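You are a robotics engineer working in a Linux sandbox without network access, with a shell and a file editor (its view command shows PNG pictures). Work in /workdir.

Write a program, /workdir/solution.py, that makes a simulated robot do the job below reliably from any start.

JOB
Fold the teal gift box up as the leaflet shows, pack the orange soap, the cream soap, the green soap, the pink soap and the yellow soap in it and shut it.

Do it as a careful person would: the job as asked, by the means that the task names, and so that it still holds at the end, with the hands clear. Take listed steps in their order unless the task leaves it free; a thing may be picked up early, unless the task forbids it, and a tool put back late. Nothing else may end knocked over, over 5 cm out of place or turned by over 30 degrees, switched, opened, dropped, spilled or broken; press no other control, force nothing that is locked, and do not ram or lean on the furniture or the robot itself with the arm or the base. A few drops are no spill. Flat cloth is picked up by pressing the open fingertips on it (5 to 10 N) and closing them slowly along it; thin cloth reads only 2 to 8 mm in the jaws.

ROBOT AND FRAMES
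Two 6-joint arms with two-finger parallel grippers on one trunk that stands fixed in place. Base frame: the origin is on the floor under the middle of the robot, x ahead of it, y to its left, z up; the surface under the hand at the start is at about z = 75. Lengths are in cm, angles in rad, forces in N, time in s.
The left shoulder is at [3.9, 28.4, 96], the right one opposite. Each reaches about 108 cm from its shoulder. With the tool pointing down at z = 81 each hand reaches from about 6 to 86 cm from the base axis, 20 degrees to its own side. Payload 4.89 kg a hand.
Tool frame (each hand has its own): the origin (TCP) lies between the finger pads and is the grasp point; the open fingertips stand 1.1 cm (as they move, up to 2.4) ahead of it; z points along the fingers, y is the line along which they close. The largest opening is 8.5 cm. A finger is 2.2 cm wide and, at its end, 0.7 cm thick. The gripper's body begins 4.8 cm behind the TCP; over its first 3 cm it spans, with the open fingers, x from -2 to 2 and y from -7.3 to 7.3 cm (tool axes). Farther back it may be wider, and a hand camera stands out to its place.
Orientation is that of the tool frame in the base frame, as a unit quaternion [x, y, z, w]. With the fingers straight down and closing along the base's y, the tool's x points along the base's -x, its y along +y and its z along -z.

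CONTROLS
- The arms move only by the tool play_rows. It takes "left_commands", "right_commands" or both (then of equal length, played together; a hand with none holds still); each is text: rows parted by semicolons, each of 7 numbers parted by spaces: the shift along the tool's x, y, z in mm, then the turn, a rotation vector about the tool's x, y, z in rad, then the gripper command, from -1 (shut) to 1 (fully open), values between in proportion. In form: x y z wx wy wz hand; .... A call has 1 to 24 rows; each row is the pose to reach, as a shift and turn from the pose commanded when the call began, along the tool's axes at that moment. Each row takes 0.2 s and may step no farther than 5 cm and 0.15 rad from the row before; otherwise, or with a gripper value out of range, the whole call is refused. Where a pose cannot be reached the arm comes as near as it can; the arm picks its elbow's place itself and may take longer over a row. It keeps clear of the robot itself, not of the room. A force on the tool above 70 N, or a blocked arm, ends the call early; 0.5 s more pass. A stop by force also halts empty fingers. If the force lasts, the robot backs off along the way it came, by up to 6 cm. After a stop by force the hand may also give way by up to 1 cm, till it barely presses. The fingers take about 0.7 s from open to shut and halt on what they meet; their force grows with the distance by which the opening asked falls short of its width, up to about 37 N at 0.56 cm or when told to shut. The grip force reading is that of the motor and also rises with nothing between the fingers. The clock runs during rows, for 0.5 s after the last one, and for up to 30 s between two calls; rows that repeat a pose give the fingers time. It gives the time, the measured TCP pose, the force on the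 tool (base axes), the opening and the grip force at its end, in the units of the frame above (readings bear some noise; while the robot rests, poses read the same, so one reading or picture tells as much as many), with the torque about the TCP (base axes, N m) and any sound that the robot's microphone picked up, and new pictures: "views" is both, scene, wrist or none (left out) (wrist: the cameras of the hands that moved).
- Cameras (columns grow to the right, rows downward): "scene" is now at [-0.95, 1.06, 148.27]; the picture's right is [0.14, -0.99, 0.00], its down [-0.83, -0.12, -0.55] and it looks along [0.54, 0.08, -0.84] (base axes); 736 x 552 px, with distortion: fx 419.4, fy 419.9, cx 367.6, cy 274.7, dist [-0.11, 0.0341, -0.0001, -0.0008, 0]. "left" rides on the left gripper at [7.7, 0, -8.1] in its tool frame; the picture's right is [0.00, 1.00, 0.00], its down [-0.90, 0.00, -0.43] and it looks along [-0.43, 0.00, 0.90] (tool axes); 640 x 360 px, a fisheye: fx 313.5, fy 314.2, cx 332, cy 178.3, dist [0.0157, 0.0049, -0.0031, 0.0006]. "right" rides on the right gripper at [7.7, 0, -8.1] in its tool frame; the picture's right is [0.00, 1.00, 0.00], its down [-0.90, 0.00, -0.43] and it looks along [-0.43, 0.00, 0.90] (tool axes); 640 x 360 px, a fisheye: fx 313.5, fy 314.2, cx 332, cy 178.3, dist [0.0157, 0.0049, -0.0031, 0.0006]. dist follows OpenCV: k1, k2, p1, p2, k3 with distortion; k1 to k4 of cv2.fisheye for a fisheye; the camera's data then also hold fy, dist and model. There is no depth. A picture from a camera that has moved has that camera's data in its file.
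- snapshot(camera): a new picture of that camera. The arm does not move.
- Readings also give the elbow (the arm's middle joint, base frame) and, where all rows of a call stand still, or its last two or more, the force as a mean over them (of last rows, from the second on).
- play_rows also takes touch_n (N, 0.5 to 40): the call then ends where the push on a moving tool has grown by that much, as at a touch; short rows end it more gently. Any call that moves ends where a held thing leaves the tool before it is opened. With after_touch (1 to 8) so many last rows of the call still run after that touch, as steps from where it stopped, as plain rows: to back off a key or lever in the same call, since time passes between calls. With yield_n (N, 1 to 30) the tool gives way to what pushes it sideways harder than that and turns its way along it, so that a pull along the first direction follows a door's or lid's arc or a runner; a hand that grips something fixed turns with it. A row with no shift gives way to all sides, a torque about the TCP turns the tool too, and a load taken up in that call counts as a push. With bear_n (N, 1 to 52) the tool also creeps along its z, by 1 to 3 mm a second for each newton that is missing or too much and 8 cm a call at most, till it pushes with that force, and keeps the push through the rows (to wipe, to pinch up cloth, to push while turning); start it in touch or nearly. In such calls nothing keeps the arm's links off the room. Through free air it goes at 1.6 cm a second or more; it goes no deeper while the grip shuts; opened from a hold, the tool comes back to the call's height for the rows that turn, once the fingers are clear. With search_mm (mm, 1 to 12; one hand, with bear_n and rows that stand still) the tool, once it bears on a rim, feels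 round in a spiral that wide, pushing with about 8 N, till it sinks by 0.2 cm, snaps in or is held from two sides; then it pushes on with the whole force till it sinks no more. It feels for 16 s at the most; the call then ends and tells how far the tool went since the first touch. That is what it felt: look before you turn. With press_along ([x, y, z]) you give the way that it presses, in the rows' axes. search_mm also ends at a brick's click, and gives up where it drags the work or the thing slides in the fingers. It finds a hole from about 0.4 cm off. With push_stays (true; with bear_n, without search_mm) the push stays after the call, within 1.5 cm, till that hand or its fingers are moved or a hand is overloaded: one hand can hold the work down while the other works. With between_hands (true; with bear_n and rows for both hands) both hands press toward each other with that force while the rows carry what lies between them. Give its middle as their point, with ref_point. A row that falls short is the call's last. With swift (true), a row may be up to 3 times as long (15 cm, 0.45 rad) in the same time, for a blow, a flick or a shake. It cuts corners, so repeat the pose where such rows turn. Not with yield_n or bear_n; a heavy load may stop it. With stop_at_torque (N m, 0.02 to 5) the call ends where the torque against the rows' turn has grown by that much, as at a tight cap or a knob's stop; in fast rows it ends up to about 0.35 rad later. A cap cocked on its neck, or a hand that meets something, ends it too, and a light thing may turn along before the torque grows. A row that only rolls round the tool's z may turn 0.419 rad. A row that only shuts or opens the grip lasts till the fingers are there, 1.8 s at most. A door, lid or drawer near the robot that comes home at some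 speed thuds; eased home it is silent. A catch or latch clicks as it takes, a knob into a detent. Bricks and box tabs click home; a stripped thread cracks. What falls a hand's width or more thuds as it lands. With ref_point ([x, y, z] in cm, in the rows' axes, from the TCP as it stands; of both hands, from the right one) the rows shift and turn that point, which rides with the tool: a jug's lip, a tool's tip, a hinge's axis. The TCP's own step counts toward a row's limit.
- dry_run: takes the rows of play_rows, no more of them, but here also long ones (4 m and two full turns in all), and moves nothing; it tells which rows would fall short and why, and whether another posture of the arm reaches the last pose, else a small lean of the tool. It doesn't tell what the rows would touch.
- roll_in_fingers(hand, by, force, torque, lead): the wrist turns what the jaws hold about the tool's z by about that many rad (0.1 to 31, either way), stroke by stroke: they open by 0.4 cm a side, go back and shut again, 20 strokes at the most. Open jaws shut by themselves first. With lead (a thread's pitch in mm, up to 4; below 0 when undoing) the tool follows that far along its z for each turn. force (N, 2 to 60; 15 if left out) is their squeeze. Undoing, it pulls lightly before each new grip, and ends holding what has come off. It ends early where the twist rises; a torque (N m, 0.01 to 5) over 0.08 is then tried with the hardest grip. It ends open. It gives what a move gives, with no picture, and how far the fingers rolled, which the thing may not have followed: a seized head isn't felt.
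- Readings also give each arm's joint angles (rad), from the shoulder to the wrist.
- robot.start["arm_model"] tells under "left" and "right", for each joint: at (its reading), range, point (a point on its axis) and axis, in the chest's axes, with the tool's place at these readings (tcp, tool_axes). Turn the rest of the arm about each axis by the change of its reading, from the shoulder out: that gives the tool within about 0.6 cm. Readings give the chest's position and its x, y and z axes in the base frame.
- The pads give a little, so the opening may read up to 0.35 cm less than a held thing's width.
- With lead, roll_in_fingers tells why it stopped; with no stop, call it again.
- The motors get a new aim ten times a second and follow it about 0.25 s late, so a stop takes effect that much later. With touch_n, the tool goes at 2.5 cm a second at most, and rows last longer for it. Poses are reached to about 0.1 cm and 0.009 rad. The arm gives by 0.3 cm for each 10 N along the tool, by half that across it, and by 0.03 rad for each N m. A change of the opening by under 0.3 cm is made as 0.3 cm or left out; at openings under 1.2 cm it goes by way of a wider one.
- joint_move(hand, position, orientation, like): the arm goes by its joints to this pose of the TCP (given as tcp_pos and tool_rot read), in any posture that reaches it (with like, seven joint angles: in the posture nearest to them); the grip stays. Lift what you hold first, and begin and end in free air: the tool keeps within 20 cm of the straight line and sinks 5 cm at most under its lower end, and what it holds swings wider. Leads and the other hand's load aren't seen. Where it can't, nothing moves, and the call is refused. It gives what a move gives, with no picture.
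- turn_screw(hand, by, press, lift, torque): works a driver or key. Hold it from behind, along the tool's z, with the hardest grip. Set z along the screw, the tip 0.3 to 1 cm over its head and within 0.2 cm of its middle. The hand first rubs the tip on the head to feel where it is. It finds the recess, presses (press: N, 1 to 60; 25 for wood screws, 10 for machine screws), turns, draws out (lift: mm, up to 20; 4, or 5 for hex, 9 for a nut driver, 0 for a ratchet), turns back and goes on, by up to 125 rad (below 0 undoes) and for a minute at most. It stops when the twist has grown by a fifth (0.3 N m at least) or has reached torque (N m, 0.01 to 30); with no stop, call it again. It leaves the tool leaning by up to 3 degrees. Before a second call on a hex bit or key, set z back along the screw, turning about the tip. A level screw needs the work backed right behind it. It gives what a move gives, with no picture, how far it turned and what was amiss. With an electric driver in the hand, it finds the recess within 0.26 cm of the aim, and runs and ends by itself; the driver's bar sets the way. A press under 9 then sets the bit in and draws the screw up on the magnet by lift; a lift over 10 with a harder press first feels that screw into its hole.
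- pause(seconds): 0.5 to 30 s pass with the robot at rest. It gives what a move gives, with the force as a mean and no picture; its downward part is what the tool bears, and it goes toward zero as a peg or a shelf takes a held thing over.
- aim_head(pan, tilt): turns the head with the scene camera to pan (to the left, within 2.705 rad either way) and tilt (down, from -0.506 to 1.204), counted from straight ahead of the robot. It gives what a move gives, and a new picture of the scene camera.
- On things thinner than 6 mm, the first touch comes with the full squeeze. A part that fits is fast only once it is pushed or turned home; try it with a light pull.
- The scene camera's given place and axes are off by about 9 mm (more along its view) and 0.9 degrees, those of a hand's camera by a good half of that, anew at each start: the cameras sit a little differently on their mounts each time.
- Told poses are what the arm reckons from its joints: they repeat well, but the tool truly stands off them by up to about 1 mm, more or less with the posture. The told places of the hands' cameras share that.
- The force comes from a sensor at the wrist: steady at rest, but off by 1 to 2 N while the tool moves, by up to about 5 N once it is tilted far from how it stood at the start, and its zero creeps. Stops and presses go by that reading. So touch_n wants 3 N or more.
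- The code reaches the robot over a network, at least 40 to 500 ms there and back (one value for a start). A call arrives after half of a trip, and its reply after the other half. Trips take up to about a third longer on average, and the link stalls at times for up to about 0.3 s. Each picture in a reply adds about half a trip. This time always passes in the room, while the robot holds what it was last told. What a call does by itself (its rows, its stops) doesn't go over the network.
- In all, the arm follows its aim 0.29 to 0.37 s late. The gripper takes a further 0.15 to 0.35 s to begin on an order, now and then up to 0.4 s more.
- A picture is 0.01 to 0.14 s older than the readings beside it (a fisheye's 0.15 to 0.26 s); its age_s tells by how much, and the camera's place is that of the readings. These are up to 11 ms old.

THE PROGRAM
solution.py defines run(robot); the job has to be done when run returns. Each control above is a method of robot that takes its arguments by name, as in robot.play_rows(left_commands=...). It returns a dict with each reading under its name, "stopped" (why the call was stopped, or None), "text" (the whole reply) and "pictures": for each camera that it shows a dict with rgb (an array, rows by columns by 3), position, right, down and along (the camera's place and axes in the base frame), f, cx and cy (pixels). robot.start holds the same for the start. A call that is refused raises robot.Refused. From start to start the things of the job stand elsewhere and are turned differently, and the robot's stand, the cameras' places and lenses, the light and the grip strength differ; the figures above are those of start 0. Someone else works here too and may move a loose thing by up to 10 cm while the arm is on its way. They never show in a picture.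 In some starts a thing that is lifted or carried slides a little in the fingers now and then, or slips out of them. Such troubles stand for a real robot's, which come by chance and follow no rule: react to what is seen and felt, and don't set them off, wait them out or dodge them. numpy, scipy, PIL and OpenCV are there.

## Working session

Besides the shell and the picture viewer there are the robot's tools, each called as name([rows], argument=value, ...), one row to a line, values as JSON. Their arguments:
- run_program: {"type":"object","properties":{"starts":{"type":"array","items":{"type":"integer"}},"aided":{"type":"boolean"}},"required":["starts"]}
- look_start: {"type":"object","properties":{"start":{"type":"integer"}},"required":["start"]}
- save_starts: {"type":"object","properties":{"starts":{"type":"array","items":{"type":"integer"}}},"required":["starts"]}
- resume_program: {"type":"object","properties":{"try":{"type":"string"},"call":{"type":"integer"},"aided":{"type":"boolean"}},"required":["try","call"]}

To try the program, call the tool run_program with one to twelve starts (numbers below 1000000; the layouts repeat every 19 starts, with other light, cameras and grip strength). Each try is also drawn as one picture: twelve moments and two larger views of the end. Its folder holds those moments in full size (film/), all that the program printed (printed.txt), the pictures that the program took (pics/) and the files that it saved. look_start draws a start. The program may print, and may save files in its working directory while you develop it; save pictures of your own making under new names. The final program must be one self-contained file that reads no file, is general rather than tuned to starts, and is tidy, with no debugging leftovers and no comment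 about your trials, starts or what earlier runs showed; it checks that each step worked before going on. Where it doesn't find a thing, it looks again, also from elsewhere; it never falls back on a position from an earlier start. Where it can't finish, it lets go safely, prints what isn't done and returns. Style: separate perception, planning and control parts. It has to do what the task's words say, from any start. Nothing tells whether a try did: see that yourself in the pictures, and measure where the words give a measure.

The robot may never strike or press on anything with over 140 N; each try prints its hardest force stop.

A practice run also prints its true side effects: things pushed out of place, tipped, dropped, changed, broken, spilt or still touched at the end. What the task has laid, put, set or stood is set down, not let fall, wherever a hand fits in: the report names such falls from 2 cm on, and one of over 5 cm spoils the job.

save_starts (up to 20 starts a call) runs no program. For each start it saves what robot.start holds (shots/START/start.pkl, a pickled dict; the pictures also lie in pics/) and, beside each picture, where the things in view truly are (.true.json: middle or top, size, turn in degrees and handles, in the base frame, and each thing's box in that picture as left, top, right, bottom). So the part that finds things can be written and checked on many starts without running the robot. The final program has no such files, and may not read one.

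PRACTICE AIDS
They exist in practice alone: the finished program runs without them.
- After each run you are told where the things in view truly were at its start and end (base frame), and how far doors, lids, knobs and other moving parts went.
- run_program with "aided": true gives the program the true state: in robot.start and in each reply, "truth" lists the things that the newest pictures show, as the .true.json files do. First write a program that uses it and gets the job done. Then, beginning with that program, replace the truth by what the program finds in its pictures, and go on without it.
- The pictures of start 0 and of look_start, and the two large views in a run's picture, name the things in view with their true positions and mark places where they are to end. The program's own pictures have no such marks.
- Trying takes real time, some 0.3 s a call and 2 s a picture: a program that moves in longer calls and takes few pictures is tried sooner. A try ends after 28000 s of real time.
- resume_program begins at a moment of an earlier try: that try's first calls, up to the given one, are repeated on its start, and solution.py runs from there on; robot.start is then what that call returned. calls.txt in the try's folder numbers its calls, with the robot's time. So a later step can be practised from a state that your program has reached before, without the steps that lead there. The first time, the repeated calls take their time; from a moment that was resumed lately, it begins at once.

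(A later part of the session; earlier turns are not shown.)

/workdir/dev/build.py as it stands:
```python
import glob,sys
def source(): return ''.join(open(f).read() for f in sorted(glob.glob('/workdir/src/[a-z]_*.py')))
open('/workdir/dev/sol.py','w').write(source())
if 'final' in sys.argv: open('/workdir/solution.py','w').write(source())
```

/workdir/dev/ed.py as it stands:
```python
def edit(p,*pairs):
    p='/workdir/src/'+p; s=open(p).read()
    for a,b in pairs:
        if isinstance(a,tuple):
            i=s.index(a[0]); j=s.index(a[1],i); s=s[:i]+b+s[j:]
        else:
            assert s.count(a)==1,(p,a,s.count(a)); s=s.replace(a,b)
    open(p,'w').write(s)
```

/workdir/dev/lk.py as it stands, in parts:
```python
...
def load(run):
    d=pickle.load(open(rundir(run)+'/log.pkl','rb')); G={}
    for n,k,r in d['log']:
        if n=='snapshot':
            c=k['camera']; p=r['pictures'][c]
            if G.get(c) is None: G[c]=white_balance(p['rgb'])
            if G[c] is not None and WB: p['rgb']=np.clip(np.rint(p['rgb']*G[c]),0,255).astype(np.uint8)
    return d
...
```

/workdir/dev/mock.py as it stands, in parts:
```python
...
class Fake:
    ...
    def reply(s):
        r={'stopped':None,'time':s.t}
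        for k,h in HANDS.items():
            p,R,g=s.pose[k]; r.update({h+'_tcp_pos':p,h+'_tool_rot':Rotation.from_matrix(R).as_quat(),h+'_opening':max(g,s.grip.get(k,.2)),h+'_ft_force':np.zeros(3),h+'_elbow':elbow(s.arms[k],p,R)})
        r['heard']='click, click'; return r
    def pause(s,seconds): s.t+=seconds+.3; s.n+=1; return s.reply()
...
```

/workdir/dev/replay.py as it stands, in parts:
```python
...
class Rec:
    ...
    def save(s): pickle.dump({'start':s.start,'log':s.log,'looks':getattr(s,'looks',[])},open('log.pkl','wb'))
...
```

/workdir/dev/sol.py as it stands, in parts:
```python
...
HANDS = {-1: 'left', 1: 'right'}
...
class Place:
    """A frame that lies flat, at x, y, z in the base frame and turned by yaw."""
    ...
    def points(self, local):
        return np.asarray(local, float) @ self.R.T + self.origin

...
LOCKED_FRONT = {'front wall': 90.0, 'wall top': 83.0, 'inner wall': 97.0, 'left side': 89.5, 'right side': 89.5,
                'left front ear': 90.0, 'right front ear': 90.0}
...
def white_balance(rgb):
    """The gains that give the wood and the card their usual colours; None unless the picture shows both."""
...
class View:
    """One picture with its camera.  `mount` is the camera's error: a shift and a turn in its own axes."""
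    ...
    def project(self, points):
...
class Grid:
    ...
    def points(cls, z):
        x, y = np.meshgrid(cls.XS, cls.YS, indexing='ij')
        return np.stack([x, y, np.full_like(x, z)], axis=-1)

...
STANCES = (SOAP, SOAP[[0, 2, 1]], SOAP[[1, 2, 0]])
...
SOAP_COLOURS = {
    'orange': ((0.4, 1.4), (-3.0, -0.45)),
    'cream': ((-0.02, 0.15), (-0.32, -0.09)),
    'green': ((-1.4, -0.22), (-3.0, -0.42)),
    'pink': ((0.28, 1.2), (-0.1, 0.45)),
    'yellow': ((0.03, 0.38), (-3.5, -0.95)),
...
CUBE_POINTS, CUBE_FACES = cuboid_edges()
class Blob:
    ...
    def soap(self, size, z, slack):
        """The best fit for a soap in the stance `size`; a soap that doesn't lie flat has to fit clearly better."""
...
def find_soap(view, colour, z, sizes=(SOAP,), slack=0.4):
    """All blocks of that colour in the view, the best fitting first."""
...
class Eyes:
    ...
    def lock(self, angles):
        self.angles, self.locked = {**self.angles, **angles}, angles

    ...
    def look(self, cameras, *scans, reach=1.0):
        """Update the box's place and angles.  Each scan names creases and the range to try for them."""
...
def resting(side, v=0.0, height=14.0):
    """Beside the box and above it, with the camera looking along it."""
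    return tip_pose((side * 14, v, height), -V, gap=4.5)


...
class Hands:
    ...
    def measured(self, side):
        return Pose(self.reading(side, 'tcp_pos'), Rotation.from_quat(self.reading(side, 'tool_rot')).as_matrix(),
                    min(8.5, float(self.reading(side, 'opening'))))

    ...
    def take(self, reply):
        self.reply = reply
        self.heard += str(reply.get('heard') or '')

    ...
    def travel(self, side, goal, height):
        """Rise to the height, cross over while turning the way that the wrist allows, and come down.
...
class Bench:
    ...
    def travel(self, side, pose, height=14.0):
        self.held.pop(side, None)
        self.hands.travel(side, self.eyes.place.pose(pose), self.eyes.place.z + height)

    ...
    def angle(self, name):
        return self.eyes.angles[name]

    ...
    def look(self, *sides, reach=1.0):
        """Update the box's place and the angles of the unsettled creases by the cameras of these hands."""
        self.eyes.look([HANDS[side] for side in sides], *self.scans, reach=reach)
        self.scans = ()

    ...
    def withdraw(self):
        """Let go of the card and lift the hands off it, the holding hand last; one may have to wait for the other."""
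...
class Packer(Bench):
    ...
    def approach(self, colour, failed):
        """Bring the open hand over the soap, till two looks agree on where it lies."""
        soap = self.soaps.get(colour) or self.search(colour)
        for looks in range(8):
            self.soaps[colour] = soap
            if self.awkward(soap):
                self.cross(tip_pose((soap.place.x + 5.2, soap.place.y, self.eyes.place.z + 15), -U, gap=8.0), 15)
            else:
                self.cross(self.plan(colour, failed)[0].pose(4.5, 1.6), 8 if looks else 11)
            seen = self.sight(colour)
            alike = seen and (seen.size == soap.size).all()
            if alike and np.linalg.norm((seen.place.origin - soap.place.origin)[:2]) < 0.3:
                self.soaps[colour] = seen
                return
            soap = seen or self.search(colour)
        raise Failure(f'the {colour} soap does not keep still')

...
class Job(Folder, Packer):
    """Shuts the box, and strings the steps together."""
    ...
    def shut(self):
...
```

run_program(starts=[65,67], aided=true)

```text
start 65: the program ran to its end; ended at 974 s after 375 calls; force stops 0; side effects: none; picture: runs/068_start65/film.png
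truly, at the start (base frame, cm): teal gift box middle [40.8, 25.4, 75.1], turned -116.0 degrees; orange soap middle [40.4, -6.3, 76.8], turned -137.0 degrees; teal gift box inside top [41.0, 25.3, 75.3], turned -116.0 degrees; cream soap middle [35.4, -15.8, 76.8], turned -144.0 degrees; green soap middle [45.6, -12.4, 76.8], turned -142.0 degrees; pink soap middle [40.6, -21.9, 76.8], turned -135.0 degrees; yellow soap middle [50.8, -18.5, 76.8], turned -139.0 degrees; clothes peg middle [51.1, -42.9, 86.0], turned -89.0 degrees; clothes peg jaw middle [50.0, -42.9, 86.0], turned to -0.0 degrees (shut 0.0, open 18.0); clothes peg jaw middle [53.8, -42.9, 86.0], turned to -0.0 degrees (shut 0.0, open 18.0); clothes peg middle [54.9, -42.9, 86.0], turned -92.0 degrees; clothes peg jaw middle [58.3, -43.0, 86.0], turned to -0.0 degrees (shut 0.0, open 18.0); clothes peg middle [59.3, -42.9, 86.0], turned -91.0 degrees; clothes peg jaw middle [62.1, -42.8, 86.0], turned to -0.0 degrees (shut 0.0, open 18.0); clothes peg middle [63.2, -42.8, 86.0], turned -89.0 degrees; teal gift box left lid wing middle [64.9, 27.0, 75.1], turned to 0.0 degrees (shut 90.0, open 0.0)
truly, at the end (base frame, cm): teal gift box inside top [40.0, 16.7, 75.3], turned -95.0 degrees; teal gift box right lid wing middle [39.2, 6.4, 77.8], turned to 87.8 degrees (shut 90.0, open 0.0); teal gift box right side middle [38.9, 6.1, 77.6], turned to 89.5 degrees (shut 90.0, open 0.0); teal gift box left side middle [40.8, 27.3, 77.6], turned to 89.5 degrees (shut 90.0, open 0.0); teal gift box left lid wing middle [41.0, 26.9, 77.8], turned to 87.8 degrees (shut 90.0, open 0.0); teal gift box wall top middle [32.0, 17.4, 80.0], turned to 83.7 degrees (shut 90.0, open 0.0); teal gift box lid middle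 [40.3, 16.7, 79.6], turned to 92.1 degrees (shut 90.0, open 0.0); teal gift box front wall middle [31.7, 17.4, 77.6], turned to 89.4 degrees (shut 90.0, open 0.0); teal gift box inner wall middle [32.4, 17.3, 77.7], turned to 95.4 degrees (shut 90.0, open 0.0); teal gift box lid flap middle [32.7, 17.3, 77.3], turned to 88.2 degrees (shut 90.0, open 0.0); teal gift box back wall middle [48.0, 16.0, 77.6], turned to 90.4 degrees (shut 90.0, open 0.0); soap board middle [41.8, -15.6, 75.4], turned -140.0 degrees
truly, parts that move: clothes peg jaw turns from 0 (shut) to 18 (open) degrees: -0 at the start, -0 to -0 on the way, -0 at the end; clothes peg jaw turns from 0 (shut) to 18 (open) degrees: -0 at the start, -0 to -0 on the way, -0 at the end; clothes peg jaw turns from 0 (shut) to 18 (open) degrees: -0 at the start, -0 to -0 on the way, -0 at the end; clothes peg jaw turns from 0 (shut) to 18 (open) degrees: -0 at the start, -0 to -0 on the way, -0 at the end; teal gift box left lid wing turns from 90 (shut) to 0 (open) degrees: 0 at the start, 0 to 93.6 on the way, 87.8 at the end; teal gift box back wall turns from 90 (shut) to 0 (open) degrees: -0 at the start, -0.9 to 90.6 on the way, 90.4 at the end; clothes peg jaw turns from 0 (shut) to 18 (open) degrees: -0 at the start, -0 to -0 on the way, -0 at the end; clothes peg jaw turns from 0 (shut) to 18 (open) degrees: -0 at the start, -0 to -0 on the way, -0 at the end
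 
real 1787 s 08:31:02 {'play_rows': 1371, 'aim_head': 2, 'snapshot': 128, 'pause': 209}

start 67: the program ran to its end; ended at 1149 s after 448 calls; force stops 0; side effects: none; picture: runs/068_start67/film.png
truly, at the start (base frame, cm): teal gift box middle [51.6, 21.8, 75.1], turned -99.0 degrees; orange soap middle [64.0, -16.5, 76.8], turned 83.0 degrees; teal gift box inside top [51.7, 21.7, 75.3], turned -99.0 degrees; cream soap middle [61.7, -6.0, 76.8], turned 76.0 degrees; green soap middle [56.1, -15.1, 76.8], turned 78.0 degrees; pink soap middle [53.9, -4.6, 76.8], turned 85.0 degrees; yellow soap middle [48.2, -13.8, 76.8], turned 81.0 degrees; clothes peg jaw middle [67.2, -47.8, 86.0], turned to -0.0 degrees (shut 0.0, open 18.0); clothes peg middle [68.2, -47.7, 86.0], turned -89.0 degrees; clothes peg middle [64.4, -47.9, 86.0], turned -91.0 degrees; clothes peg jaw middle [63.3, -47.9, 86.0], turned to -0.0 degrees (shut 0.0, open 18.0); clothes peg middle [59.9, -47.9, 86.0], turned -92.0 degrees; clothes peg jaw middle [58.9, -47.9, 86.0], turned to -0.0 degrees (shut 0.0, open 18.0); clothes peg middle [56.1, -47.9, 86.0], turned -89.0 degrees; clothes peg jaw middle [55.0, -47.9, 86.0], turned to -0.0 degrees (shut 0.0, open 18.0); clothes peg jaw middle [68.3, -56.6, 86.0], turned to -0.0 degrees (shut 0.0, open 18.0)
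truly, at the end (base frame, cm): teal gift box inside top [43.2, 19.6, 75.3], turned -95.0 degrees; teal gift box right lid wing middle [42.4, 9.4, 77.8], turned to 87.8 degrees (shut 90.0, open 0.0); teal gift box right side middle [42.1, 9.0, 77.6], turned to 89.7 degrees (shut 90.0, open 0.0); teal gift box left side middle [44.0, 30.2, 77.6], turned to 89.5 degrees (shut 90.0, open 0.0); teal gift box left lid wing middle [44.2, 29.8, 77.8], turned to 87.8 degrees (shut 90.0, open 0.0); teal gift box lid middle [43.5, 19.6, 79.6], turned to 92.2 degrees (shut 90.0, open 0.0); teal gift box wall top middle [35.2, 20.3, 80.0], turned to 81.8 degrees (shut 90.0, open 0.0); teal gift box inner wall middle [35.6, 20.3, 77.7], turned to 97.3 degrees (shut 90.0, open 0.0); teal gift box front wall middle [34.9, 20.3, 77.6], turned to 89.5 degrees (shut 90.0, open 0.0); teal gift box lid flap middle [36.0, 20.2, 77.3], turned to 88.0 degrees (shut 90.0, open 0.0); teal gift box back wall middle [51.2, 18.9, 77.6], turned to 90.2 degrees (shut 90.0, open 0.0); soap board middle [56.9, -10.2, 75.4], turned 80.0 degrees; gift box leaflet middle [67.6, 57.7, 88.3], turned -92.0 degrees
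truly, parts that move: clothes peg jaw turns from 0 (shut) to 18 (open) degrees: -0 at the start, -0 to -0 on the way, -0 at the end; clothes peg jaw turns from 0 (shut) to 18 (open) degrees: -0 at the start, -0 to -0 on the way, -0 at the end; clothes peg jaw turns from 0 (shut) to 18 (open) degrees: -0 at the start, -0 to -0 on the way, -0 at the end; clothes peg jaw turns from 0 (shut) to 18 (open) degrees: -0 at the start, -0 to -0 on the way, -0 at the end; clothes peg jaw turns from 0 (shut) to 18 (open) degrees: -0 at the start, -0 to -0 on the way, -0 at the end; clothes peg jaw turns from 0 (shut) to 18 (open) degrees: -0 at the start, -0 to -0 on the way, -0 at the end; clothes peg jaw turns from 0 (shut) to 18 (open) degrees: -0 at the start, -0 to -0 on the way, -0 at the end; teal gift box back wall turns from 90 (shut) to 0 (open) degrees: -0 at the start, -0.3 to 90.6 on the way, 90.2 at the end
 
real 2040 s 08:35:15 {'play_rows': 1567, 'aim_head': 2, 'snapshot': 161, 'pause': 204}
```

```bash
cd /workdir; cp dev/solution_063.py.keep solution.py; for d in $(ls -d runs/068*); do echo $d; sed -n '/ pack /,$p' $d/trace.txt | cut -c1-170; done
```

```text
runs/068_start65
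[260] pack orange t=733
[263]   soap orange n1 h2.2 fit 0.03 err 0.37 0.13 -0.25 0 true [40.4, -6.3, 76.8] -137.0 tilt 0
[270]   soap orange n1 h2.2 fit 0.04 err 0.31 -0.12 -0.32 0 true [44.1, 22.4, 82.8] 176.0 tilt 0
[272]   STOP stopped in row 8 (right hand): the force on the tool changed by as much as was a
[276]   look sup 0.71 err 0.06 0.02 0.3
[277]   soap orange n1 h2.2 fit 0.03 err 0.22 -0.07 -0.04 1 true [44.1, 22.5, 76.4] 175.0 tilt 0
[277] pack cream t=762
[279]   soap cream n2 h2.2 fit 0.03 err 0.23 -0.01 -0.10 0 true [35.4, -15.8, 76.8] -144.0 tilt 0
[281]   soap cream n2 h2.2 fit 0.03 err 0.25 -0.01 -0.08 0 true [35.4, -15.8, 76.8] -144.0 tilt 0
[288]   soap cream n1 h2.2 fit 0.04 err 0.30 -0.15 -0.24 -1 true [43.8, 16.4, 82.6] 175.0 tilt 0
[290]   STOP stopped in row 8 (right hand): the force on the tool changed by as much as was a
[294]   look sup 0.73 err 0.06 -0.00 0.2
[295]   soap cream n1 h2.2 fit 0.05 err 0.18 -0.11 0.00 0 true [43.8, 16.4, 76.4] 175.0 tilt 0
[295] pack green t=794
[298]   soap green n1 h2.2 fit 0.05 err 0.34 0.09 -0.31 -0 true [45.6, -12.4, 76.8] -142.0 tilt 0
[305]   soap green n1 h2.2 fit 0.04 err 0.25 -0.23 -0.22 0 true [43.0, 10.3, 82.9] 175.0 tilt 0
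[307]   STOP stopped in row 8 (right hand): the force on the tool changed by as much as was a
[311]   look sup 0.75 err 0.07 0.01 0.2
[312]   soap green n1 h2.2 fit 0.06 err 0.20 -0.13 0.09 0 true [43.0, 10.3, 76.4] 175.0 tilt 0
[312] pack pink t=825
[315]   soap pink n1 h2.2 fit 0.03 err 0.08 -0.20 -0.05 0 true [40.6, -21.9, 76.8] -135.0 tilt 0
[317]   soap pink n1 h2.2 fit 0.04 err 0.12 -0.21 -0.10 0 true [40.6, -21.9, 76.8] -135.0 tilt 0
[324]   soap pink n1 h2.2 fit 0.06 err 0.27 -0.09 0.04 1 true [37.4, 20.7, 82.8] -95.0 tilt 0
[326]   STOP stopped in row 8 (right hand): the force on the tool changed by as much as was a
[330]   look sup 0.74 err 0.06 0.01 0.3
[331]   soap pink n1 h2.2 fit 0.03 err -0.01 -0.22 0.26 0 true [37.4, 20.8, 76.4] -95.0 tilt 0
[331] pack yellow t=859
[334]   soap yellow n1 h2.2 fit 0.10 err 0.04 -0.07 -0.24 -0 true [50.8, -18.5, 76.8] -139.0 tilt 0
[341]   soap yellow n1 h2.2 fit 0.04 err 0.35 -0.14 -0.25 0 true [37.0, 13.0, 82.8] -95.0 tilt 0
[343]   STOP stopped in row 8 (right hand): the force on the tool changed by as much as was a
[347]   look sup 0.77 err 0.04 -0.01 0.3
[348]   soap yellow n1 h2.2 fit 0.04 err 0.12 -0.02 0.13 0 true [37.1, 13.0, 76.4] -95.0 tilt 0
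[348] shut t=890
[352]   look sup 0.69 err 0.02 -0.23 0.2
[362]   look sup 0.69 err -0.04 -0.04 0.2 RW=88(88) LID=63(64)
[373]   look sup 0.75 err 0.11 -0.02 0.2 LW=88(88) LID=92(89)
[375]   look sup 0.67 err 0.04 -0.02 0.0
[375] !! The box is folded, packed and shut.
runs/068_start67
[330] pack orange t=896
[333]   soap orange n1 h2.2 fit 0.04 err 0.11 0.36 -0.28 -0 true [64.0, -16.5, 76.8] 83.0 tilt 0
[335]   soap orange n1 h2.2 fit 0.04 err 0.11 0.34 -0.26 1 true [64.0, -16.5, 76.8] 83.0 tilt 0
[342]   soap orange n1 h2.2 fit 0.02 err 0.26 -0.01 -0.27 1 true [47.0, 25.4, 82.8] -5.0 tilt 0
[344]   STOP stopped in row 8 (right hand): the force on the tool changed by as much as was a
[348]   look sup 0.76 err -0.15 0.00 0.2
[349]   soap orange n1 h2.2 fit 0.04 err 0.16 0.09 0.05 1 true [47.0, 25.4, 76.4] -5.0 tilt 0
[349] pack cream t=930
[352]   soap cream n1 h2.2 fit 0.03 err 0.17 0.34 -0.14 0 true [61.7, -6.0, 76.8] 76.0 tilt 0
[354]   soap cream n1 h2.2 fit 0.03 err 0.15 0.33 -0.11 0 true [61.7, -6.0, 76.8] 76.0 tilt 0
[361]   soap cream n1 h2.2 fit 0.07 err 0.33 -0.03 -0.37 1 true [46.7, 19.3, 82.7] -5.0 tilt 0
[363]   STOP stopped in row 9 (right hand): the force on the tool changed by as much as was a
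[367]   look sup 0.76 err -0.15 -0.02 0.1
[368]   soap cream n1 h2.2 fit 0.05 err 0.11 0.09 -0.04 0 true [46.8, 19.2, 76.4] -5.0 tilt 0
[368] pack green t=967
[371]   soap green n1 h2.2 fit 0.03 err 0.19 -0.07 -0.12 0 true [56.1, -15.1, 76.8] 78.0 tilt 0
[378]   soap green n1 h2.2 fit 0.03 err 0.16 -0.05 -0.19 0 true [40.6, 23.8, 82.8] 85.0 tilt 0
[380]   STOP stopped in row 9 (right hand): the force on the tool changed by as much as was a
[384]   look sup 0.75 err -0.14 0.01 0.2
[385]   soap green n1 h2.2 fit 0.03 err 0.11 -0.04 0.17 -0 true [40.6, 23.8, 76.4] 85.0 tilt 0
[385] pack pink t=998
[388]   soap pink n1 h2.2 fit 0.03 err 0.07 0.29 -0.13 0 true [53.9, -4.6, 76.8] 85.0 tilt 0
[390]   soap pink n1 h2.2 fit 0.03 err 0.07 0.30 -0.10 0 true [53.9, -4.6, 76.8] 85.0 tilt 0
[397]   soap pink n1 h2.2 fit 0.07 err 0.21 0.00 -0.20 0 true [46.1, 13.3, 82.7] -5.0 tilt 0
[399]   STOP stopped in row 8 (right hand): the force on the tool changed by as much as was a
[403]   look sup 0.79 err -0.15 -0.00 0.2
[404]   soap pink n1 h2.2 fit 0.05 err 0.12 -0.01 0.12 1 true [46.1, 13.4, 76.4] -5.0 tilt 0
[404] pack yellow t=1034
[407]   soap yellow n1 h2.2 fit 0.04 err 0.29 -0.01 -0.22 1 true [48.2, -13.8, 76.8] 81.0 tilt 0
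[414]   soap yellow n1 h2.2 fit 0.04 err 0.22 -0.06 -0.20 1 true [39.9, 16.0, 82.8] 84.0 tilt 0
[416]   STOP stopped in row 9 (right hand): the force on the tool changed by as much as was a
[420]   look sup 0.78 err -0.15 -0.01 0.2
[421]   soap yellow n1 h2.2 fit 0.06 err 0.31 -0.00 0.15 1 true [39.9, 16.0, 76.4] 84.0 tilt 0
[421] shut t=1065
[425]   look sup 0.76 err -0.15 -0.12 0.2 RW=49(45)
[435]   look sup 0.62 err -0.14 0.02 0.3 RW=88(88) LID=63(64)
[446]   look sup 0.72 err -0.05 -0.15 0.3 LS=90(90) LW=88(88) LID=92(90)
[448]   look sup 0.68 err -0.10 -0.14 0.3
[448] !! The box is folded, packed and shut.
```

```bash
cd /workdir; cmp solution.py dev/solution_063.py.keep && echo "solution.py is the real one"; grep -c glide src/f_job.py; awk 'NR>=255' runs/064_start65/calls.txt | awk '{printf "%s:%.1f%s ",$1,$2-p,($4=="snapshot"?"S":($4=="pause"?"P":"")); p=$2}'; echo; ls runs/068_start65 runs/068_start67; sed -n 1,163p src/c_things.py
```

```text
solution.py is the real one
4
255:744.9 256:1.9 257:1.6 258:2.0 259:0.7S 260:2.5 261:2.0 262:2.5 263:0.8S 264:2.1 265:2.0 266:1.8 267:1.7 268:2.6 269:2.7 270:0.7S 271:2.0 272:2.4 273:2.1 274:2.0 275:2.0 276:0.7S 277:1.1S 278:3.8 279:0.8S 280:2.1 281:0.7S 282:2.3 283:2.0 284:1.7 285:1.7 286:2.5 287:2.5 288:0.8S 289:2.0 290:2.5 291:2.2 292:1.8 293:1.8 294:0.7S 295:1.2S 296:2.9 297:2.5 298:0.8S 299:2.1 300:2.0 301:1.8 302:1.8 303:2.6 304:2.2 305:0.7S 306:2.0 307:2.3 308:2.2 309:1.7 310:1.7 311:0.8S 312:1.1S 313:2.9 314:2.5 315:0.7S 316:2.0 317:0.7S 318:1.9 319:2.0 320:1.7 321:1.8 322:2.5 323:2.7 324:0.9S 325:2.0 326:2.5 327:2.1 328:1.7 329:1.7 330:0.7S 331:1.1S 332:3.0 333:2.7 334:0.7S 335:1.9 336:0.9S 337:2.0 338:0.7S 339:1.9 340:0.7S 341:1.9 342:0.7S 343:1.9 344:0.8S 345:1.8 346:0.7S 347:1.9 348:0.6S 349:2.8 350:1.5 351:1.9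 352:2.4 353:2.4 354:3.3 355:1.6 356:1.6 357:1.5 358:1.7 359:2.5 360:4.2 361:0.7S 362:0.9S 363:2.8 364:2.4 365:2.7 366:0.8S 367:1.9 368:0.7S 369:1.9 370:1.0S 371:1.8 372:0.8S 373:1.9 374:0.7S 375:1.9 376:0.7S 377:1.9 378:0.7S 379:1.9 380:0.9S 381:1.8 382:2.0 383:1.8 384:1.7 385:2.6 386:2.4 387:0.8S 388:2.0 389:2.5 390:2.1 391:1.9 392:2.1 393:0.9S 394:1.1S 395:3.2 396:2.2 397:0.7S 398:1.0S 399:6.9 400:3.2 401:2.8 402:2.9 403:5.7 404:3.8 405:2.7P 406:4.8 407:3.4 408:0.7S 409:2.0 410:1.8 411:1.7 412:3.3 413:2.9 414:3.8 415:14.7P 416:1.8 417:1.9 418:2.0 419:0.7S 420:2.3S 421:0.9S 
runs/068_start65:
calls.txt
film
film.png
log.pkl
pics
printed.txt
solution.py
trace.txt

runs/068_start67:
calls.txt
film
film.png
log.pkl
pics
printed.txt
solution.py
trace.txt


# ---- the soaps ----------------------------------------------------------------------------------------

Soap = namedtuple('Soap', 'place size misfit')

# A soap's length, width and height as it lies on each of its faces.
STANCES = (SOAP, SOAP[[0, 2, 1]], SOAP[[1, 2, 0]])

# Ranges of log(red / green) and log(blue / green), in the order of packing.
SOAP_COLOURS = {
    'orange': ((0.4, 1.4), (-3.0, -0.45)),
    'cream': ((-0.02, 0.15), (-0.32, -0.09)),
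    'green': ((-1.4, -0.22), (-3.0, -0.42)),
    'pink': ((0.28, 1.2), (-0.1, 0.45)),
    'yellow': ((0.03, 0.38), (-3.5, -0.95)),
}


def cuboid_edges():
    """Points on the edges of a unit cube that stands on the origin, with the two faces that meet there."""
    points, faces = [], []
    for a, b, c in ((U, V, Z), (V, Z, U), (Z, U, V)):
        for i in (-1, 1):
            for j in (-1, 1):
                for k in np.linspace(-0.36, 0.36, 7):
                    points.append((i * a + j * b + Z) / 2 + k * c)
                    faces.append((i * a, j * b))
    return np.array(points), np.array(faces)


CUBE_POINTS, CUBE_FACES = cuboid_edges()


class Blob:
    """A patch of one colour in a view, to which the outline of a block can be fitted."""

    def __init__(self, view, mask, middle):
        self.view, self.middle = view, middle
        self.depth = cv2.GaussianBlur(signed_distance(mask), (0, 0), 1.0)
        fingers = (view.light < 0.25 * np.median(view.light[mask]) + 16) & (view.red > -0.36)
        self.clear = 1 - morph(morph(fingers, cv2.MORPH_OPEN, 7), cv2.MORPH_DILATE, 9).astype(np.float32)
        self.scale = view.data['f'] / np.linalg.norm(middle - view.origin)

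    def outline(self, state, size, shaded):
        """The points round the faces that show, but for those across the `shaded` axes, which lose their colour."""
        sight = Place(*state[:4]).local(self.view.origin) - CUBE_POINTS * size
        shown = (np.einsum('nij,nj->ni', CUBE_FACES, sight) > 0) & (CUBE_FACES @ shaded == 0)
        return CUBE_POINTS[shown.sum(axis=1) == 1] * size

    def misfit(self, state, points):
        pixels = self.view.project(Place(*state[:4]).points(points))
        return (sample(self.depth, pixels) - state[4]) / self.scale, pixels

    def fit(self, start, size, shaded, z, slack):
        """The block of the given size, resting at about height z; its misfit is infinite if too little of it shows."""
        state = np.array([start.x, start.y, start.yaw, z, 0.0])
        spread = np.array([2.0, 2.0, 30.0, slack, 1.0])
        for tolerance in (1.0, 1.0, 0.6, 0.6, 0.4, 0.3, 0.2, 0.2, 0.2):
            points = self.outline(state, size, shaded)
            miss, pixels = self.misfit(state, points)
            seen = sample(self.clear, pixels) * self.view.shows(pixels)
            steps = np.diag(spread * 0.02)
            slopes = np.column_stack([(self.misfit(state + step, points)[0] - miss) / 0.02 for step in steps])
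            weight = 30 * seen / (1 + (miss / tolerance) ** 2) ** 2
            pull = np.array([0, 0, 0, state[3] - z, state[4]]) / spread
            state = state - spread * np.linalg.solve(slopes.T @ (slopes * weight[:, None]) + np.eye(5),
                                                     slopes.T @ (miss * weight) + pull)
        if seen.mean() < 0.45 or np.median(sample(self.view.contrast, pixels[seen > 0.3])) < 0.08:
            return Soap(start, size, np.inf)
        return Soap(Place(*state[:4]), size, np.average(np.minimum(abs(miss), 0.6), weights=seen))

    def soap(self, size, z, slack):
        """The best fit for a soap in the stance `size`; a soap that doesn't lie flat has to fit clearly better."""
        best = min((self.fit(Place(*self.middle[:2], yaw, z), size, 0 * Z, z, slack) for yaw in (0, 45, 90, 135)),
                   key=lambda fit: fit.misfit)
        standing, from_above = size[2] > SOAP[2], unit(self.view.origin - self.middle)[2] > 0.93
        if from_above or not standing:
            shaded = [self.fit(best.place, size, axes, z, slack) for axes in (U, V, U + V)]
            best = min(best, *[fit._replace(misfit=fit.misfit + 0.01) for fit in shaded], key=lambda fit: fit.misfit)
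        return best._replace(misfit=best.misfit + 0.05 * standing)


def find_soap(view, colour, z, sizes=(SOAP,), slack=0.4):
    """All blocks of that colour in the view, the best fitting first."""
    (red_low, red_high), (blue_low, blue_high) = SOAP_COLOURS[colour]
    mask = (view.red > red_low) & (view.red < red_high) & (view.blue > blue_low) & (view.blue < blue_high)
    if colour == 'cream':
        mask &= view.light > 0.62 * np.median(view.light[view.wood]) if view.wood.any() else view.light > 70
    grain = 5 if view.camera == 'scene' else 7
    mask = morph(mask, cv2.MORPH_OPEN, grain if colour == 'cream' else 3)
    labels, _ = ndimage.label(morph(mask, cv2.MORPH_CLOSE, grain))
    cells = Grid.points(z + SOAP[2] / 2)
    covers = ndimage.map_coordinates(labels, np.moveaxis(view.project(cells)[..., ::-1], -1, 0), order=0)
    shares = np.bincount(covers.ravel()) * Grid.CELL ** 2 / (SOAP[0] * SOAP[1])
    blobs = [Blob(view, convex(labels == label), cells[covers == label].mean(axis=0))
             for label in np.flatnonzero((shares > 0.35) & (shares < 2.4))]
    fits = [min((blob.soap(size, z, slack) for size in sizes), key=lambda fit: fit.misfit) for blob in blobs]
    return sorted((fit for fit in fits if fit.misfit < 0.3), key=lambda fit: fit.misfit)


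def find_soaps(view, z):
    """The five soaps as one group: of each colour the block that is nearest to the others."""
    found = {colour: find_soap(view, colour, z, slack=0.05) for colour in SOAP_COLOURS}
    firsts = [fits[0].place.origin for fits in found.values() if fits]
    if not firsts:
        return {}
    middle = np.median(firsts, axis=0)
    nearest = {colour: min(fits, key=lambda fit: np.linalg.norm(fit.place.origin - middle))
               for colour, fits in found.items() if fits}
    return {colour: fit for colour, fit in nearest.items() if np.linalg.norm(fit.place.origin - middle) < 30}


# ---- the table ----------------------------------------------------------------------------------------

class Table:
    """Where the table's top is, and how far each point is from the low and the tall things on it."""
    LOW, TALL = 3.0, 27.0

    def __init__(self, view, blank, soaps, arms):
        """`arms` are the balls that cover the robot's own arms, which hide a part of the table."""
        cells = Grid.points(blank.z)
        pixels = view.project(cells)
        local = blank.local(cells).reshape(-1, 3)
        under = np.any([inside(panel.outline, local, -1.0) for panel in PANELS.values()], axis=0)
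        under = under.reshape(cells.shape[:2])
        wood = morph(sample(view.wood.astype(np.float32), pixels) > 0.4, cv2.MORPH_OPEN, 5)
        labels, _ = ndimage.label(morph(wood | under, cv2.MORPH_CLOSE, 5))
        bare = labels == np.bincount(labels[under]).argmax()
        light = sample(view.light, pixels)
        lit = light > 0.68 * np.median(light[bare & wood & ~under])
        labels, _ = ndimage.label(morph(bare & wood & lit, cv2.MORPH_OPEN, 7))
        top = convex(np.isin(labels, np.flatnonzero(np.bincount(labels.ravel()) * Grid.CELL ** 2 > 150)[1:]))
        rays = unit(cells - view.origin)
        hidden = ~view.shows(pixels)
        for centre, radius in arms:
            hidden |= np.linalg.norm(np.cross(rays, centre - view.origin), axis=-1) < radius + 2.5
        before = np.cumsum(top, axis=0) == 0
        before[np.flatnonzero(top.any(axis=1))[0] + round(4 / Grid.CELL):, ~top.any(axis=0)] = False
        taken = ~(bare | before | hidden | morph(~top, cv2.MORPH_DILATE, 5) & morph(before, cv2.MORPH_DILATE, 9))
        (x, y), (length, width), yaw = cv2.minAreaRect(np.float32([soap.place.origin[:2] for soap in soaps]))
        board = np.all(abs(Place(x, y, yaw, 0).local(cells)[..., :2]) < (length / 2 + 7.5, width / 2 + 7.5), axis=-1)
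        self.z = blank.z
        self.low = signed_distance(morph(taken & board, cv2.MORPH_DILATE, 3)) * Grid.CELL
        self.tall = signed_distance(morph(taken & ~board, cv2.MORPH_OPEN, 9)) * Grid.CELL
        self.edge = signed_distance(~top) * Grid.CELL - 0.5

    def clearance(self, points):
        x, y, height = points[..., 0], points[..., 1], points[..., 2] - self.z
        gaps = []
        for image, top in ((self.low, self.LOW), (self.tall, self.TALL)):
            aside, above = Grid.read(image, x, y), height - top
            gaps.append(np.where(above > 0, np.hypot(np.maximum(aside, 0), above), np.maximum(aside, above)))
        return np.minimum(*gaps)

    def support(self, points):
        return Grid.read(self.edge, points[..., 0], points[..., 1])

    def accessible(self, point):
        """Whether a point is over the table and away from the tall things."""
        return self.support(point) > -2 and Grid.read(self.tall, *point[:2]) > 0
```

```bash
cd /workdir/dev; cat pv.py; cat t18.py | head -40; ls ../runs/068_start65/pics | tail -30 | tr '\n' ' '; grep -n "def white_balance" -B2 -A60 ../src/b_perception.py | head -120
```

```text
"""pv.py run:call,call ... : logged pictures in a sheet"""
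from lk import *
from PIL import Image
ims=[]
for a in sys.argv[1:]:
    run,calls=a.split(':'); d=load(run)
    for c in map(int,calls.split(',')):
        n,k,r=d['log'][c-1]; im=cv2.resize(np.asarray(r['pictures'][k['camera']]['rgb']),(480,270),interpolation=cv2.INTER_AREA)
        ims.append(cv2.putText(im,'%s %d'%(run[-2:],c),(4,14),0,.5,(255,255,255)))
ims+=[ims[0]*0]*(-len(ims)%4)
Image.fromarray(np.vstack([np.hstack(ims[i:i+4]) for i in range(0,len(ims),4)])).save('/tmp/a.png')
from t2 import *
from multiprocessing import Pool
def one(seed):
    start,T,tp,v,soaps,arms,tb=setup(seed)
    L=Layout(tb,arms,{**FLAT,**LOCKED_FRONT,'left back ear':90,'right back ear':90}); N=L.square(); txt='%2d'%seed
    for s in(1,-1):
        st=back_stage(s); m=L.margin(N,st); i=m.argmax()
        txt+=' | %2d: %.1f at %s; no lid pts %.1f; no pair %.1f'%(s,m[i],N[i].round().astype(int).tolist(),L.margin(N,st._replace(footing=st.footing[4:])).max(),L.margin(N,st._replace(pairs=())).max())
    return txt
print('\n'.join(Pool(2).map(one,range(19))))
362_right.json 362_right.png 364_right.json 364_right.png 372_right.json 372_right.png 378_right.json 378_right.png 379_right.json 379_right.png 382_right.json 382_right.png 389_right.json 389_right.png 395_right.json 395_right.png 396_right.json 396_right.png 400_left.json 400_left.png 401_right.json 401_right.png 411_left.json 411_left.png 423_right.json 423_right.png 424_left.json 424_left.png 425_right.json 425_right.png 33-
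34-
35:def white_balance(rgb):
36-    """The gains that give the wood and the card their usual colours; None unless the picture shows both."""
37-    red, green, blue = np.log(cv2.GaussianBlur(np.asarray(rgb, np.float32), (0, 0), 0.7) + 4).reshape(-1, 3).T
38-    counts = cv2.GaussianBlur(np.histogram2d(blue - green, red - green, 300, [(-1.5, 1.5)] * 2)[0], (0, 0), 2.5)
39-    casts = np.array(list(itertools.product(np.arange(-0.3, 0.3, 0.005), repeat=2)))
40-    wood, teal = (sample(counts, (colour + casts + 1.495) * 100) for colour in (WOOD, TEAL))
41-    best = np.argmax(wood * np.sqrt(teal))
42-    return np.exp([-casts[best, 0], 0, -casts[best, 1]]) if min(wood[best], teal[best]) > 30 else None
43-
44-
45-class View:
46-    """One picture with its camera.  `mount` is the camera's error: a shift and a turn in its own axes."""
47-
48-    def __init__(self, camera, picture, mount, gains=1.0):
49-        self.camera, self.data, self.mount = camera, picture, mount
50-        self.told_origin = np.asarray(picture['position'], float)
51-        self.told_axes = np.column_stack([picture[key] for key in ('right', 'down', 'along')])
52-        self.rgb = cv2.GaussianBlur(np.float32(picture['rgb'] * gains), (0, 0), 0.7) + 4
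53-        red, green, blue = np.moveaxis(self.rgb, -1, 0)
54-        self.red, self.blue, self.light = np.log(red / green), np.log(blue / green), self.rgb.mean(axis=-1)
55-        self.warmth = red - green
56-        self.teal = (self.red < -0.36) & (self.blue > -0.3) & (self.blue < 0.12)
57-        self.wood = (self.red > 0.08) & (self.red < 0.42) & (self.blue < -0.22) & (self.blue > -0.8)
58-        grey = (self.red > -0.36) & (self.red - self.blue < 0.33)
59-        self.foreign = morph(morph(grey, cv2.MORPH_OPEN, 5), cv2.MORPH_DILATE, 5).astype(np.float32)
60-        self.card = self.teal.astype(np.float32) - morph(self.wood, cv2.MORPH_OPEN, 3)
61-
62-    @cached_property
63-    def contrast(self):
64-        """The steepest change of colour or brightness, from one pixel to the next, near each pixel."""
65-        slopes = [np.hypot(*np.gradient(image)) for image in (self.red, self.blue, np.log(self.light))]
66-        return ndimage.maximum_filter(sum(slopes), 5)
67-
68-    @property
69-    def origin(self):
70-        return self.told_origin + self.told_axes @ self.mount[:3]
71-
72-    @property
73-    def axes(self):
74-        return self.told_axes @ Rotation.from_rotvec(self.mount[3:]).as_matrix()
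75-
76-    def project(self, points):
77-        x, y, z = np.moveaxis((points - self.origin) @ self.axes, -1, 0)
78-        k = self.data['dist']
79-        if self.data['model'] == 'fisheye':
80-            r = np.hypot(x, y) + 1e-9
81-            angle = np.arctan2(r, z)
82-            a2 = np.minimum(angle, 1.5) ** 2
83-            scale = angle * (1 + a2 * (k[0] + a2 * (k[1] + a2 * (k[2] + a2 * k[3])))) / r
84-            u, v = x * scale, y * scale
85-        else:
86-            x, y = x / np.maximum(z, 1e-3), y / np.maximum(z, 1e-3)
87-            r2 = np.minimum(x * x + y * y, 2.0)
88-            scale = 1 + r2 * (k[0] + r2 * (k[1] + r2 * k[4]))
89-            u = x * scale + 2 * k[2] * x * y + k[3] * (r2 + 2 * x * x)
90-            v = y * scale + 2 * k[3] * x * y + k[2] * (r2 + 2 * y * y)
91-        return np.stack([self.data['cx'] + self.data['f'] * u, self.data['cy'] + self.data['fy'] * v], axis=-1)
92-
93-    def shows(self, pixels, border=4):
94-        height, width = self.light.shape
95-        x, y = pixels[..., 0], pixels[..., 1]
```

```bash
cd /workdir/dev; cat lk.py | head -30; cat > t22.py <<'EOF'
"""t22.py run call colour : mask and fit of a soap in a logged picture"""
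from lk import *
from PIL import Image
run,call,colour=sys.argv[1],int(sys.argv[2]),sys.argv[3]
d=load(run); cam='right'
pics=[(i+1,r['pictures'][cam]) for i,(n,k,r) in enumerate(d['log']) if n=='snapshot' and k['camera']==cam]
gains=next(g for _,p in pics if (g:=white_balance(p['rgb'])) is not None)
v=View(cam,dict(pics)[call],d['looks'][-1]['mounts'][cam],gains)
(rl,rh),(bl,bh)=SOAP_COLOURS[colour]; mask=(v.red>rl)&(v.red<rh)&(v.blue>bl)&(v.blue<bh)
im=np.array(v.data['rgb']); m=im.copy(); m[mask]=(255,0,255)
S=2; im,m=[cv2.resize(x,None,fx=S,fy=S) for x in (im,m)]
for f in find_soap(v,colour,75.5,STANCES,0.3):
    print(f.place.origin,f.place.yaw,f.size,f.misfit)
    for p in v.project(f.place.points(CUBE_POINTS*f.size)): cv2.circle(im,tuple(int(S*x) for x in p),1,(255,0,0),-1)
Image.fromarray(np.vstack([im,m])).save('/tmp/a.png'); print(gains)
EOF
python3 t22.py 068_start65 334 yellow
```

```text
"""Replays a logged look: lk.py run call [overlay]"""
from vis import *
import shim
import os
WB=not os.environ.get('NOWB')
def rundir(run):
    import os
    return f'/workdir/runs/{run}' if os.path.isdir(f'/workdir/runs/{run}') else sorted(glob.glob(f'/workdir/runs/{run}*'))[0]
def load(run):
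    d=pickle.load(open(rundir(run)+'/log.pkl','rb')); G={}
    for n,k,r in d['log']:
        if n=='snapshot':
            c=k['camera']; p=r['pictures'][c]
            if G.get(c) is None: G[c]=white_balance(p['rgb'])
            if G[c] is not None and WB: p['rgb']=np.clip(np.rint(p['rgb']*G[c]),0,255).astype(np.uint8)
    return d
def truth_at(d,n,m):
    """truth accumulated up to call m"""
    ang=dict(FLAT); tp=None
    for name,k,r in d['log'][:m]:
        p,a,_=shim.truth_of([r])
        if p: tp=p
        ang.update(a)
    return tp,ang
def views_of(d,L):
    n=L['call']; vs=[]
    for name,k,r in d['log'][n:n+len(L['cams'])]:
        c=k['camera']; vs.append(View(c,r['pictures'][c],L['mounts'][c].copy()))
    return vs
def err(tp,p):
[ 50.83935727 -18.58141324  75.4704512 ] 40.783027906414986 [6.  4.2 2.2] 0.10753490646074418
[1.         1.         1.00501252]
```

View /tmp/a.png

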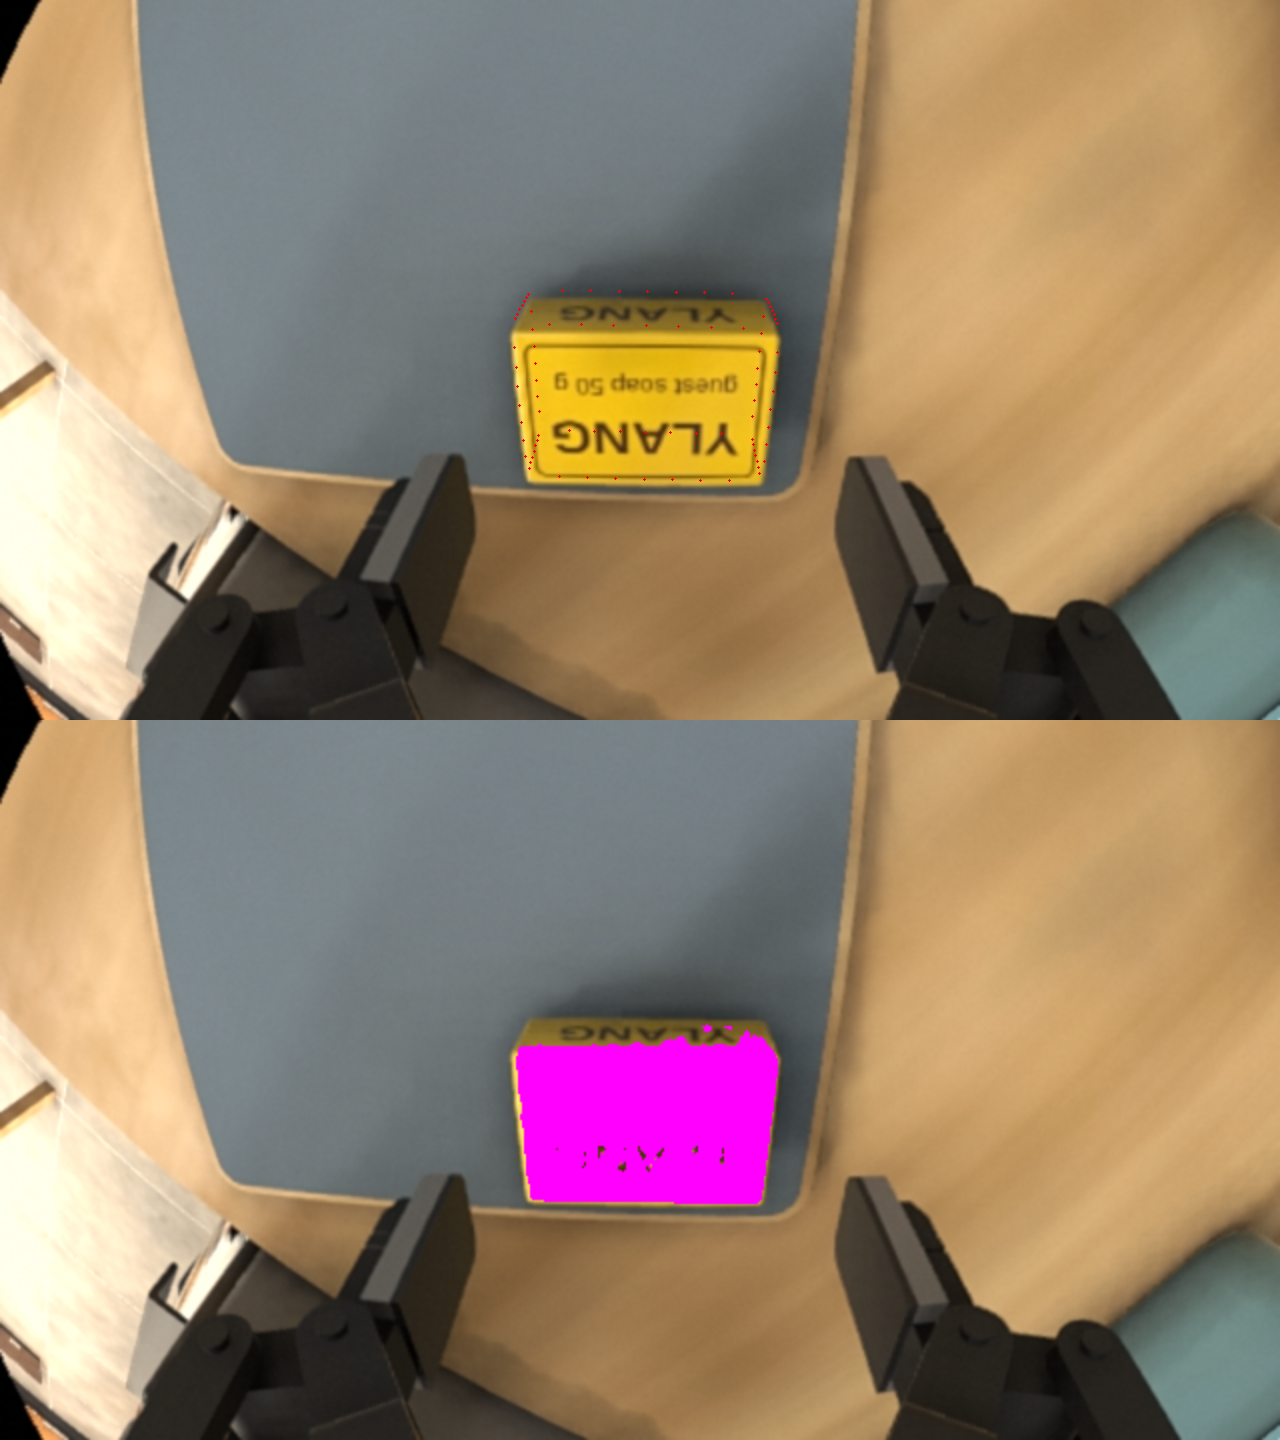

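```bash
cd /workdir/dev; cat > t23.py <<'EOF'
from lk import *
import sol
d=load('068_start65'); n,k,r=d['log'][333]
base=SOAP_COLOURS['yellow']
for hi in (-0.8,-0.85,-0.9,-0.93,-0.95,-0.97,-1.0,-1.1):
    sol.SOAP_COLOURS['yellow']=(base[0],(-3.5,hi))
    v=View('right',r['pictures']['right'],d['looks'][-1]['mounts']['right'])
    for f in find_soap(v,'yellow',75.5,STANCES,0.3)[:1]: print(hi,(f.place.origin-(50.8,-18.5,75.7)).round(2),f.size,'%.3f'%f.misfit)
sol.SOAP_COLOURS['yellow']=base
rng=np.random.default_rng(0)
for i in range(10):
    p=dict(r['pictures']['right']); p['rgb']=np.clip(p['rgb']*np.exp(rng.normal(0,.012,3))+rng.normal(0,2,p['rgb'].shape),0,255)
    v=View('right',p,d['looks'][-1]['mounts']['right'])
    for f in find_soap(v,'yellow',75.5,STANCES,0.3)[:1]: print('noise',(f.place.origin-(50.8,-18.5,75.7)).round(2),f.size,'%.3f'%f.misfit)
print(v.red[155:162,300:340].mean(),v.blue[150:166,265:275].mean(1).round(2))
EOF
python3 t23.py
```

```text
-0.8 [ 0.19 -0.27 -0.23] [6.  4.2 2.2] 0.044
-0.85 [ 0.23 -0.29 -0.2 ] [6.  4.2 2.2] 0.069
-0.9 [ 0.25 -0.32 -0.23] [6.  4.2 2.2] 0.091
-0.93 [ 0.31 -0.38 -0.19] [6.  4.2 2.2] 0.104
-0.95 [ 0.38 -0.45 -0.19] [6.  4.2 2.2] 0.112
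-0.97 [ 0.02 -0.06 -0.23] [6.  4.2 2.2] 0.086
-1.0 [ 0.05 -0.08 -0.27] [6.  4.2 2.2] 0.070
-1.1 [ 0.08 -0.13 -0.27] [6.  4.2 2.2] 0.048
noise [ 0.38 -0.45 -0.19] [6.  4.2 2.2] 0.111
noise [ 0.   -0.04 -0.23] [6.  4.2 2.2] 0.112
noise [ 0.36 -0.43 -0.18] [6.  4.2 2.2] 0.111
noise [ 0.37 -0.44 -0.19] [6.  4.2 2.2] 0.112
noise [ 0.03 -0.07 -0.24] [6.  4.2 2.2] 0.091
noise [ 0.34 -0.41 -0.16] [6.  4.2 2.2] 0.112
noise [ 0.25 -0.33 -0.21] [6.  4.2 2.2] 0.091
noise [ 0.04 -0.08 -0.23] [6.  4.2 2.2] 0.101
noise [ 0.02 -0.07 -0.23] [6.  4.2 2.2] 0.111
noise [ 0.03 -0.06 -0.25] [6.  4.2 2.2] 0.098
0.2078596 [-0.54 -0.7  -0.79 -0.8  -0.81 -0.83 -0.84 -0.86 -0.87 -0.87 -0.88 -0.9
 -0.95 -1.03 -1.18 -1.22]
```

```bash
cd /workdir/dev; python3 - <<'EOF'
from ed import edit
edit('f_job.py',
('''        """Bring the open hand over the soap, till two looks agree on where it lies."""
''','''        """Bring the open hand over the soap, till two looks agree on where it lies; a shaded one is seen less exactly."""
'''.replace("; a shaded one is seen less exactly",", the later ones more roughly")),
("""(seen.place.origin - soap.place.origin)[:2]) < 0.3:
""","""(seen.place.origin - soap.place.origin)[:2]) < 0.3 + 0.25 * looks:
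"""))
EOF
python3 build.py; python3 -c "
import re
print(max(len(l.rstrip()) for l in open('sol.py')))"; cat > ../solution.py <<'EOF'
import sys, pickle; sys.path.insert(0,'/workdir/dev')
from sol import *
def run(robot):
    d=pickle.load(open('/workdir/runs/068_start67/log.pkl','rb'))
    class R:
        start=d['start']; Refused=robot.Refused
        def __getattr__(s,n): return getattr(robot,n)
    job=Job(R()); H=job.hands; H.take(robot.pause(seconds=0.5))
    H.aim={s:H.measured(s)._replace(gap=4.5) for s in HANDS}
    L=[l for l in d['looks'] if l['call']<420][-1]
    job.eyes.mounts=L['mounts']; job.eyes.angles=L['angles']; job.eyes.lock(LOCKED_FRONT)
    job.eyes.place=Place(42.1,22.6,-95,L['place'][3])
    job.glide=job.go
    try: job.shut(); print('old way: shut')
    except Failure as e:
        print('old way fails:',e,'lid at %.0f + %.0f'%(job.angle('back wall'),job.angle('lid')),{k:v for k,v in H.reply.items() if 'reach' in k})
        job.withdraw(); del job.glide
        for side in HANDS: job.travel(side, resting(side, -2, 24), 28)
        job.look(-1, 1, reach=3.0)
        job.shut(); print('new way: shut')
EOF
```

```text
120
```

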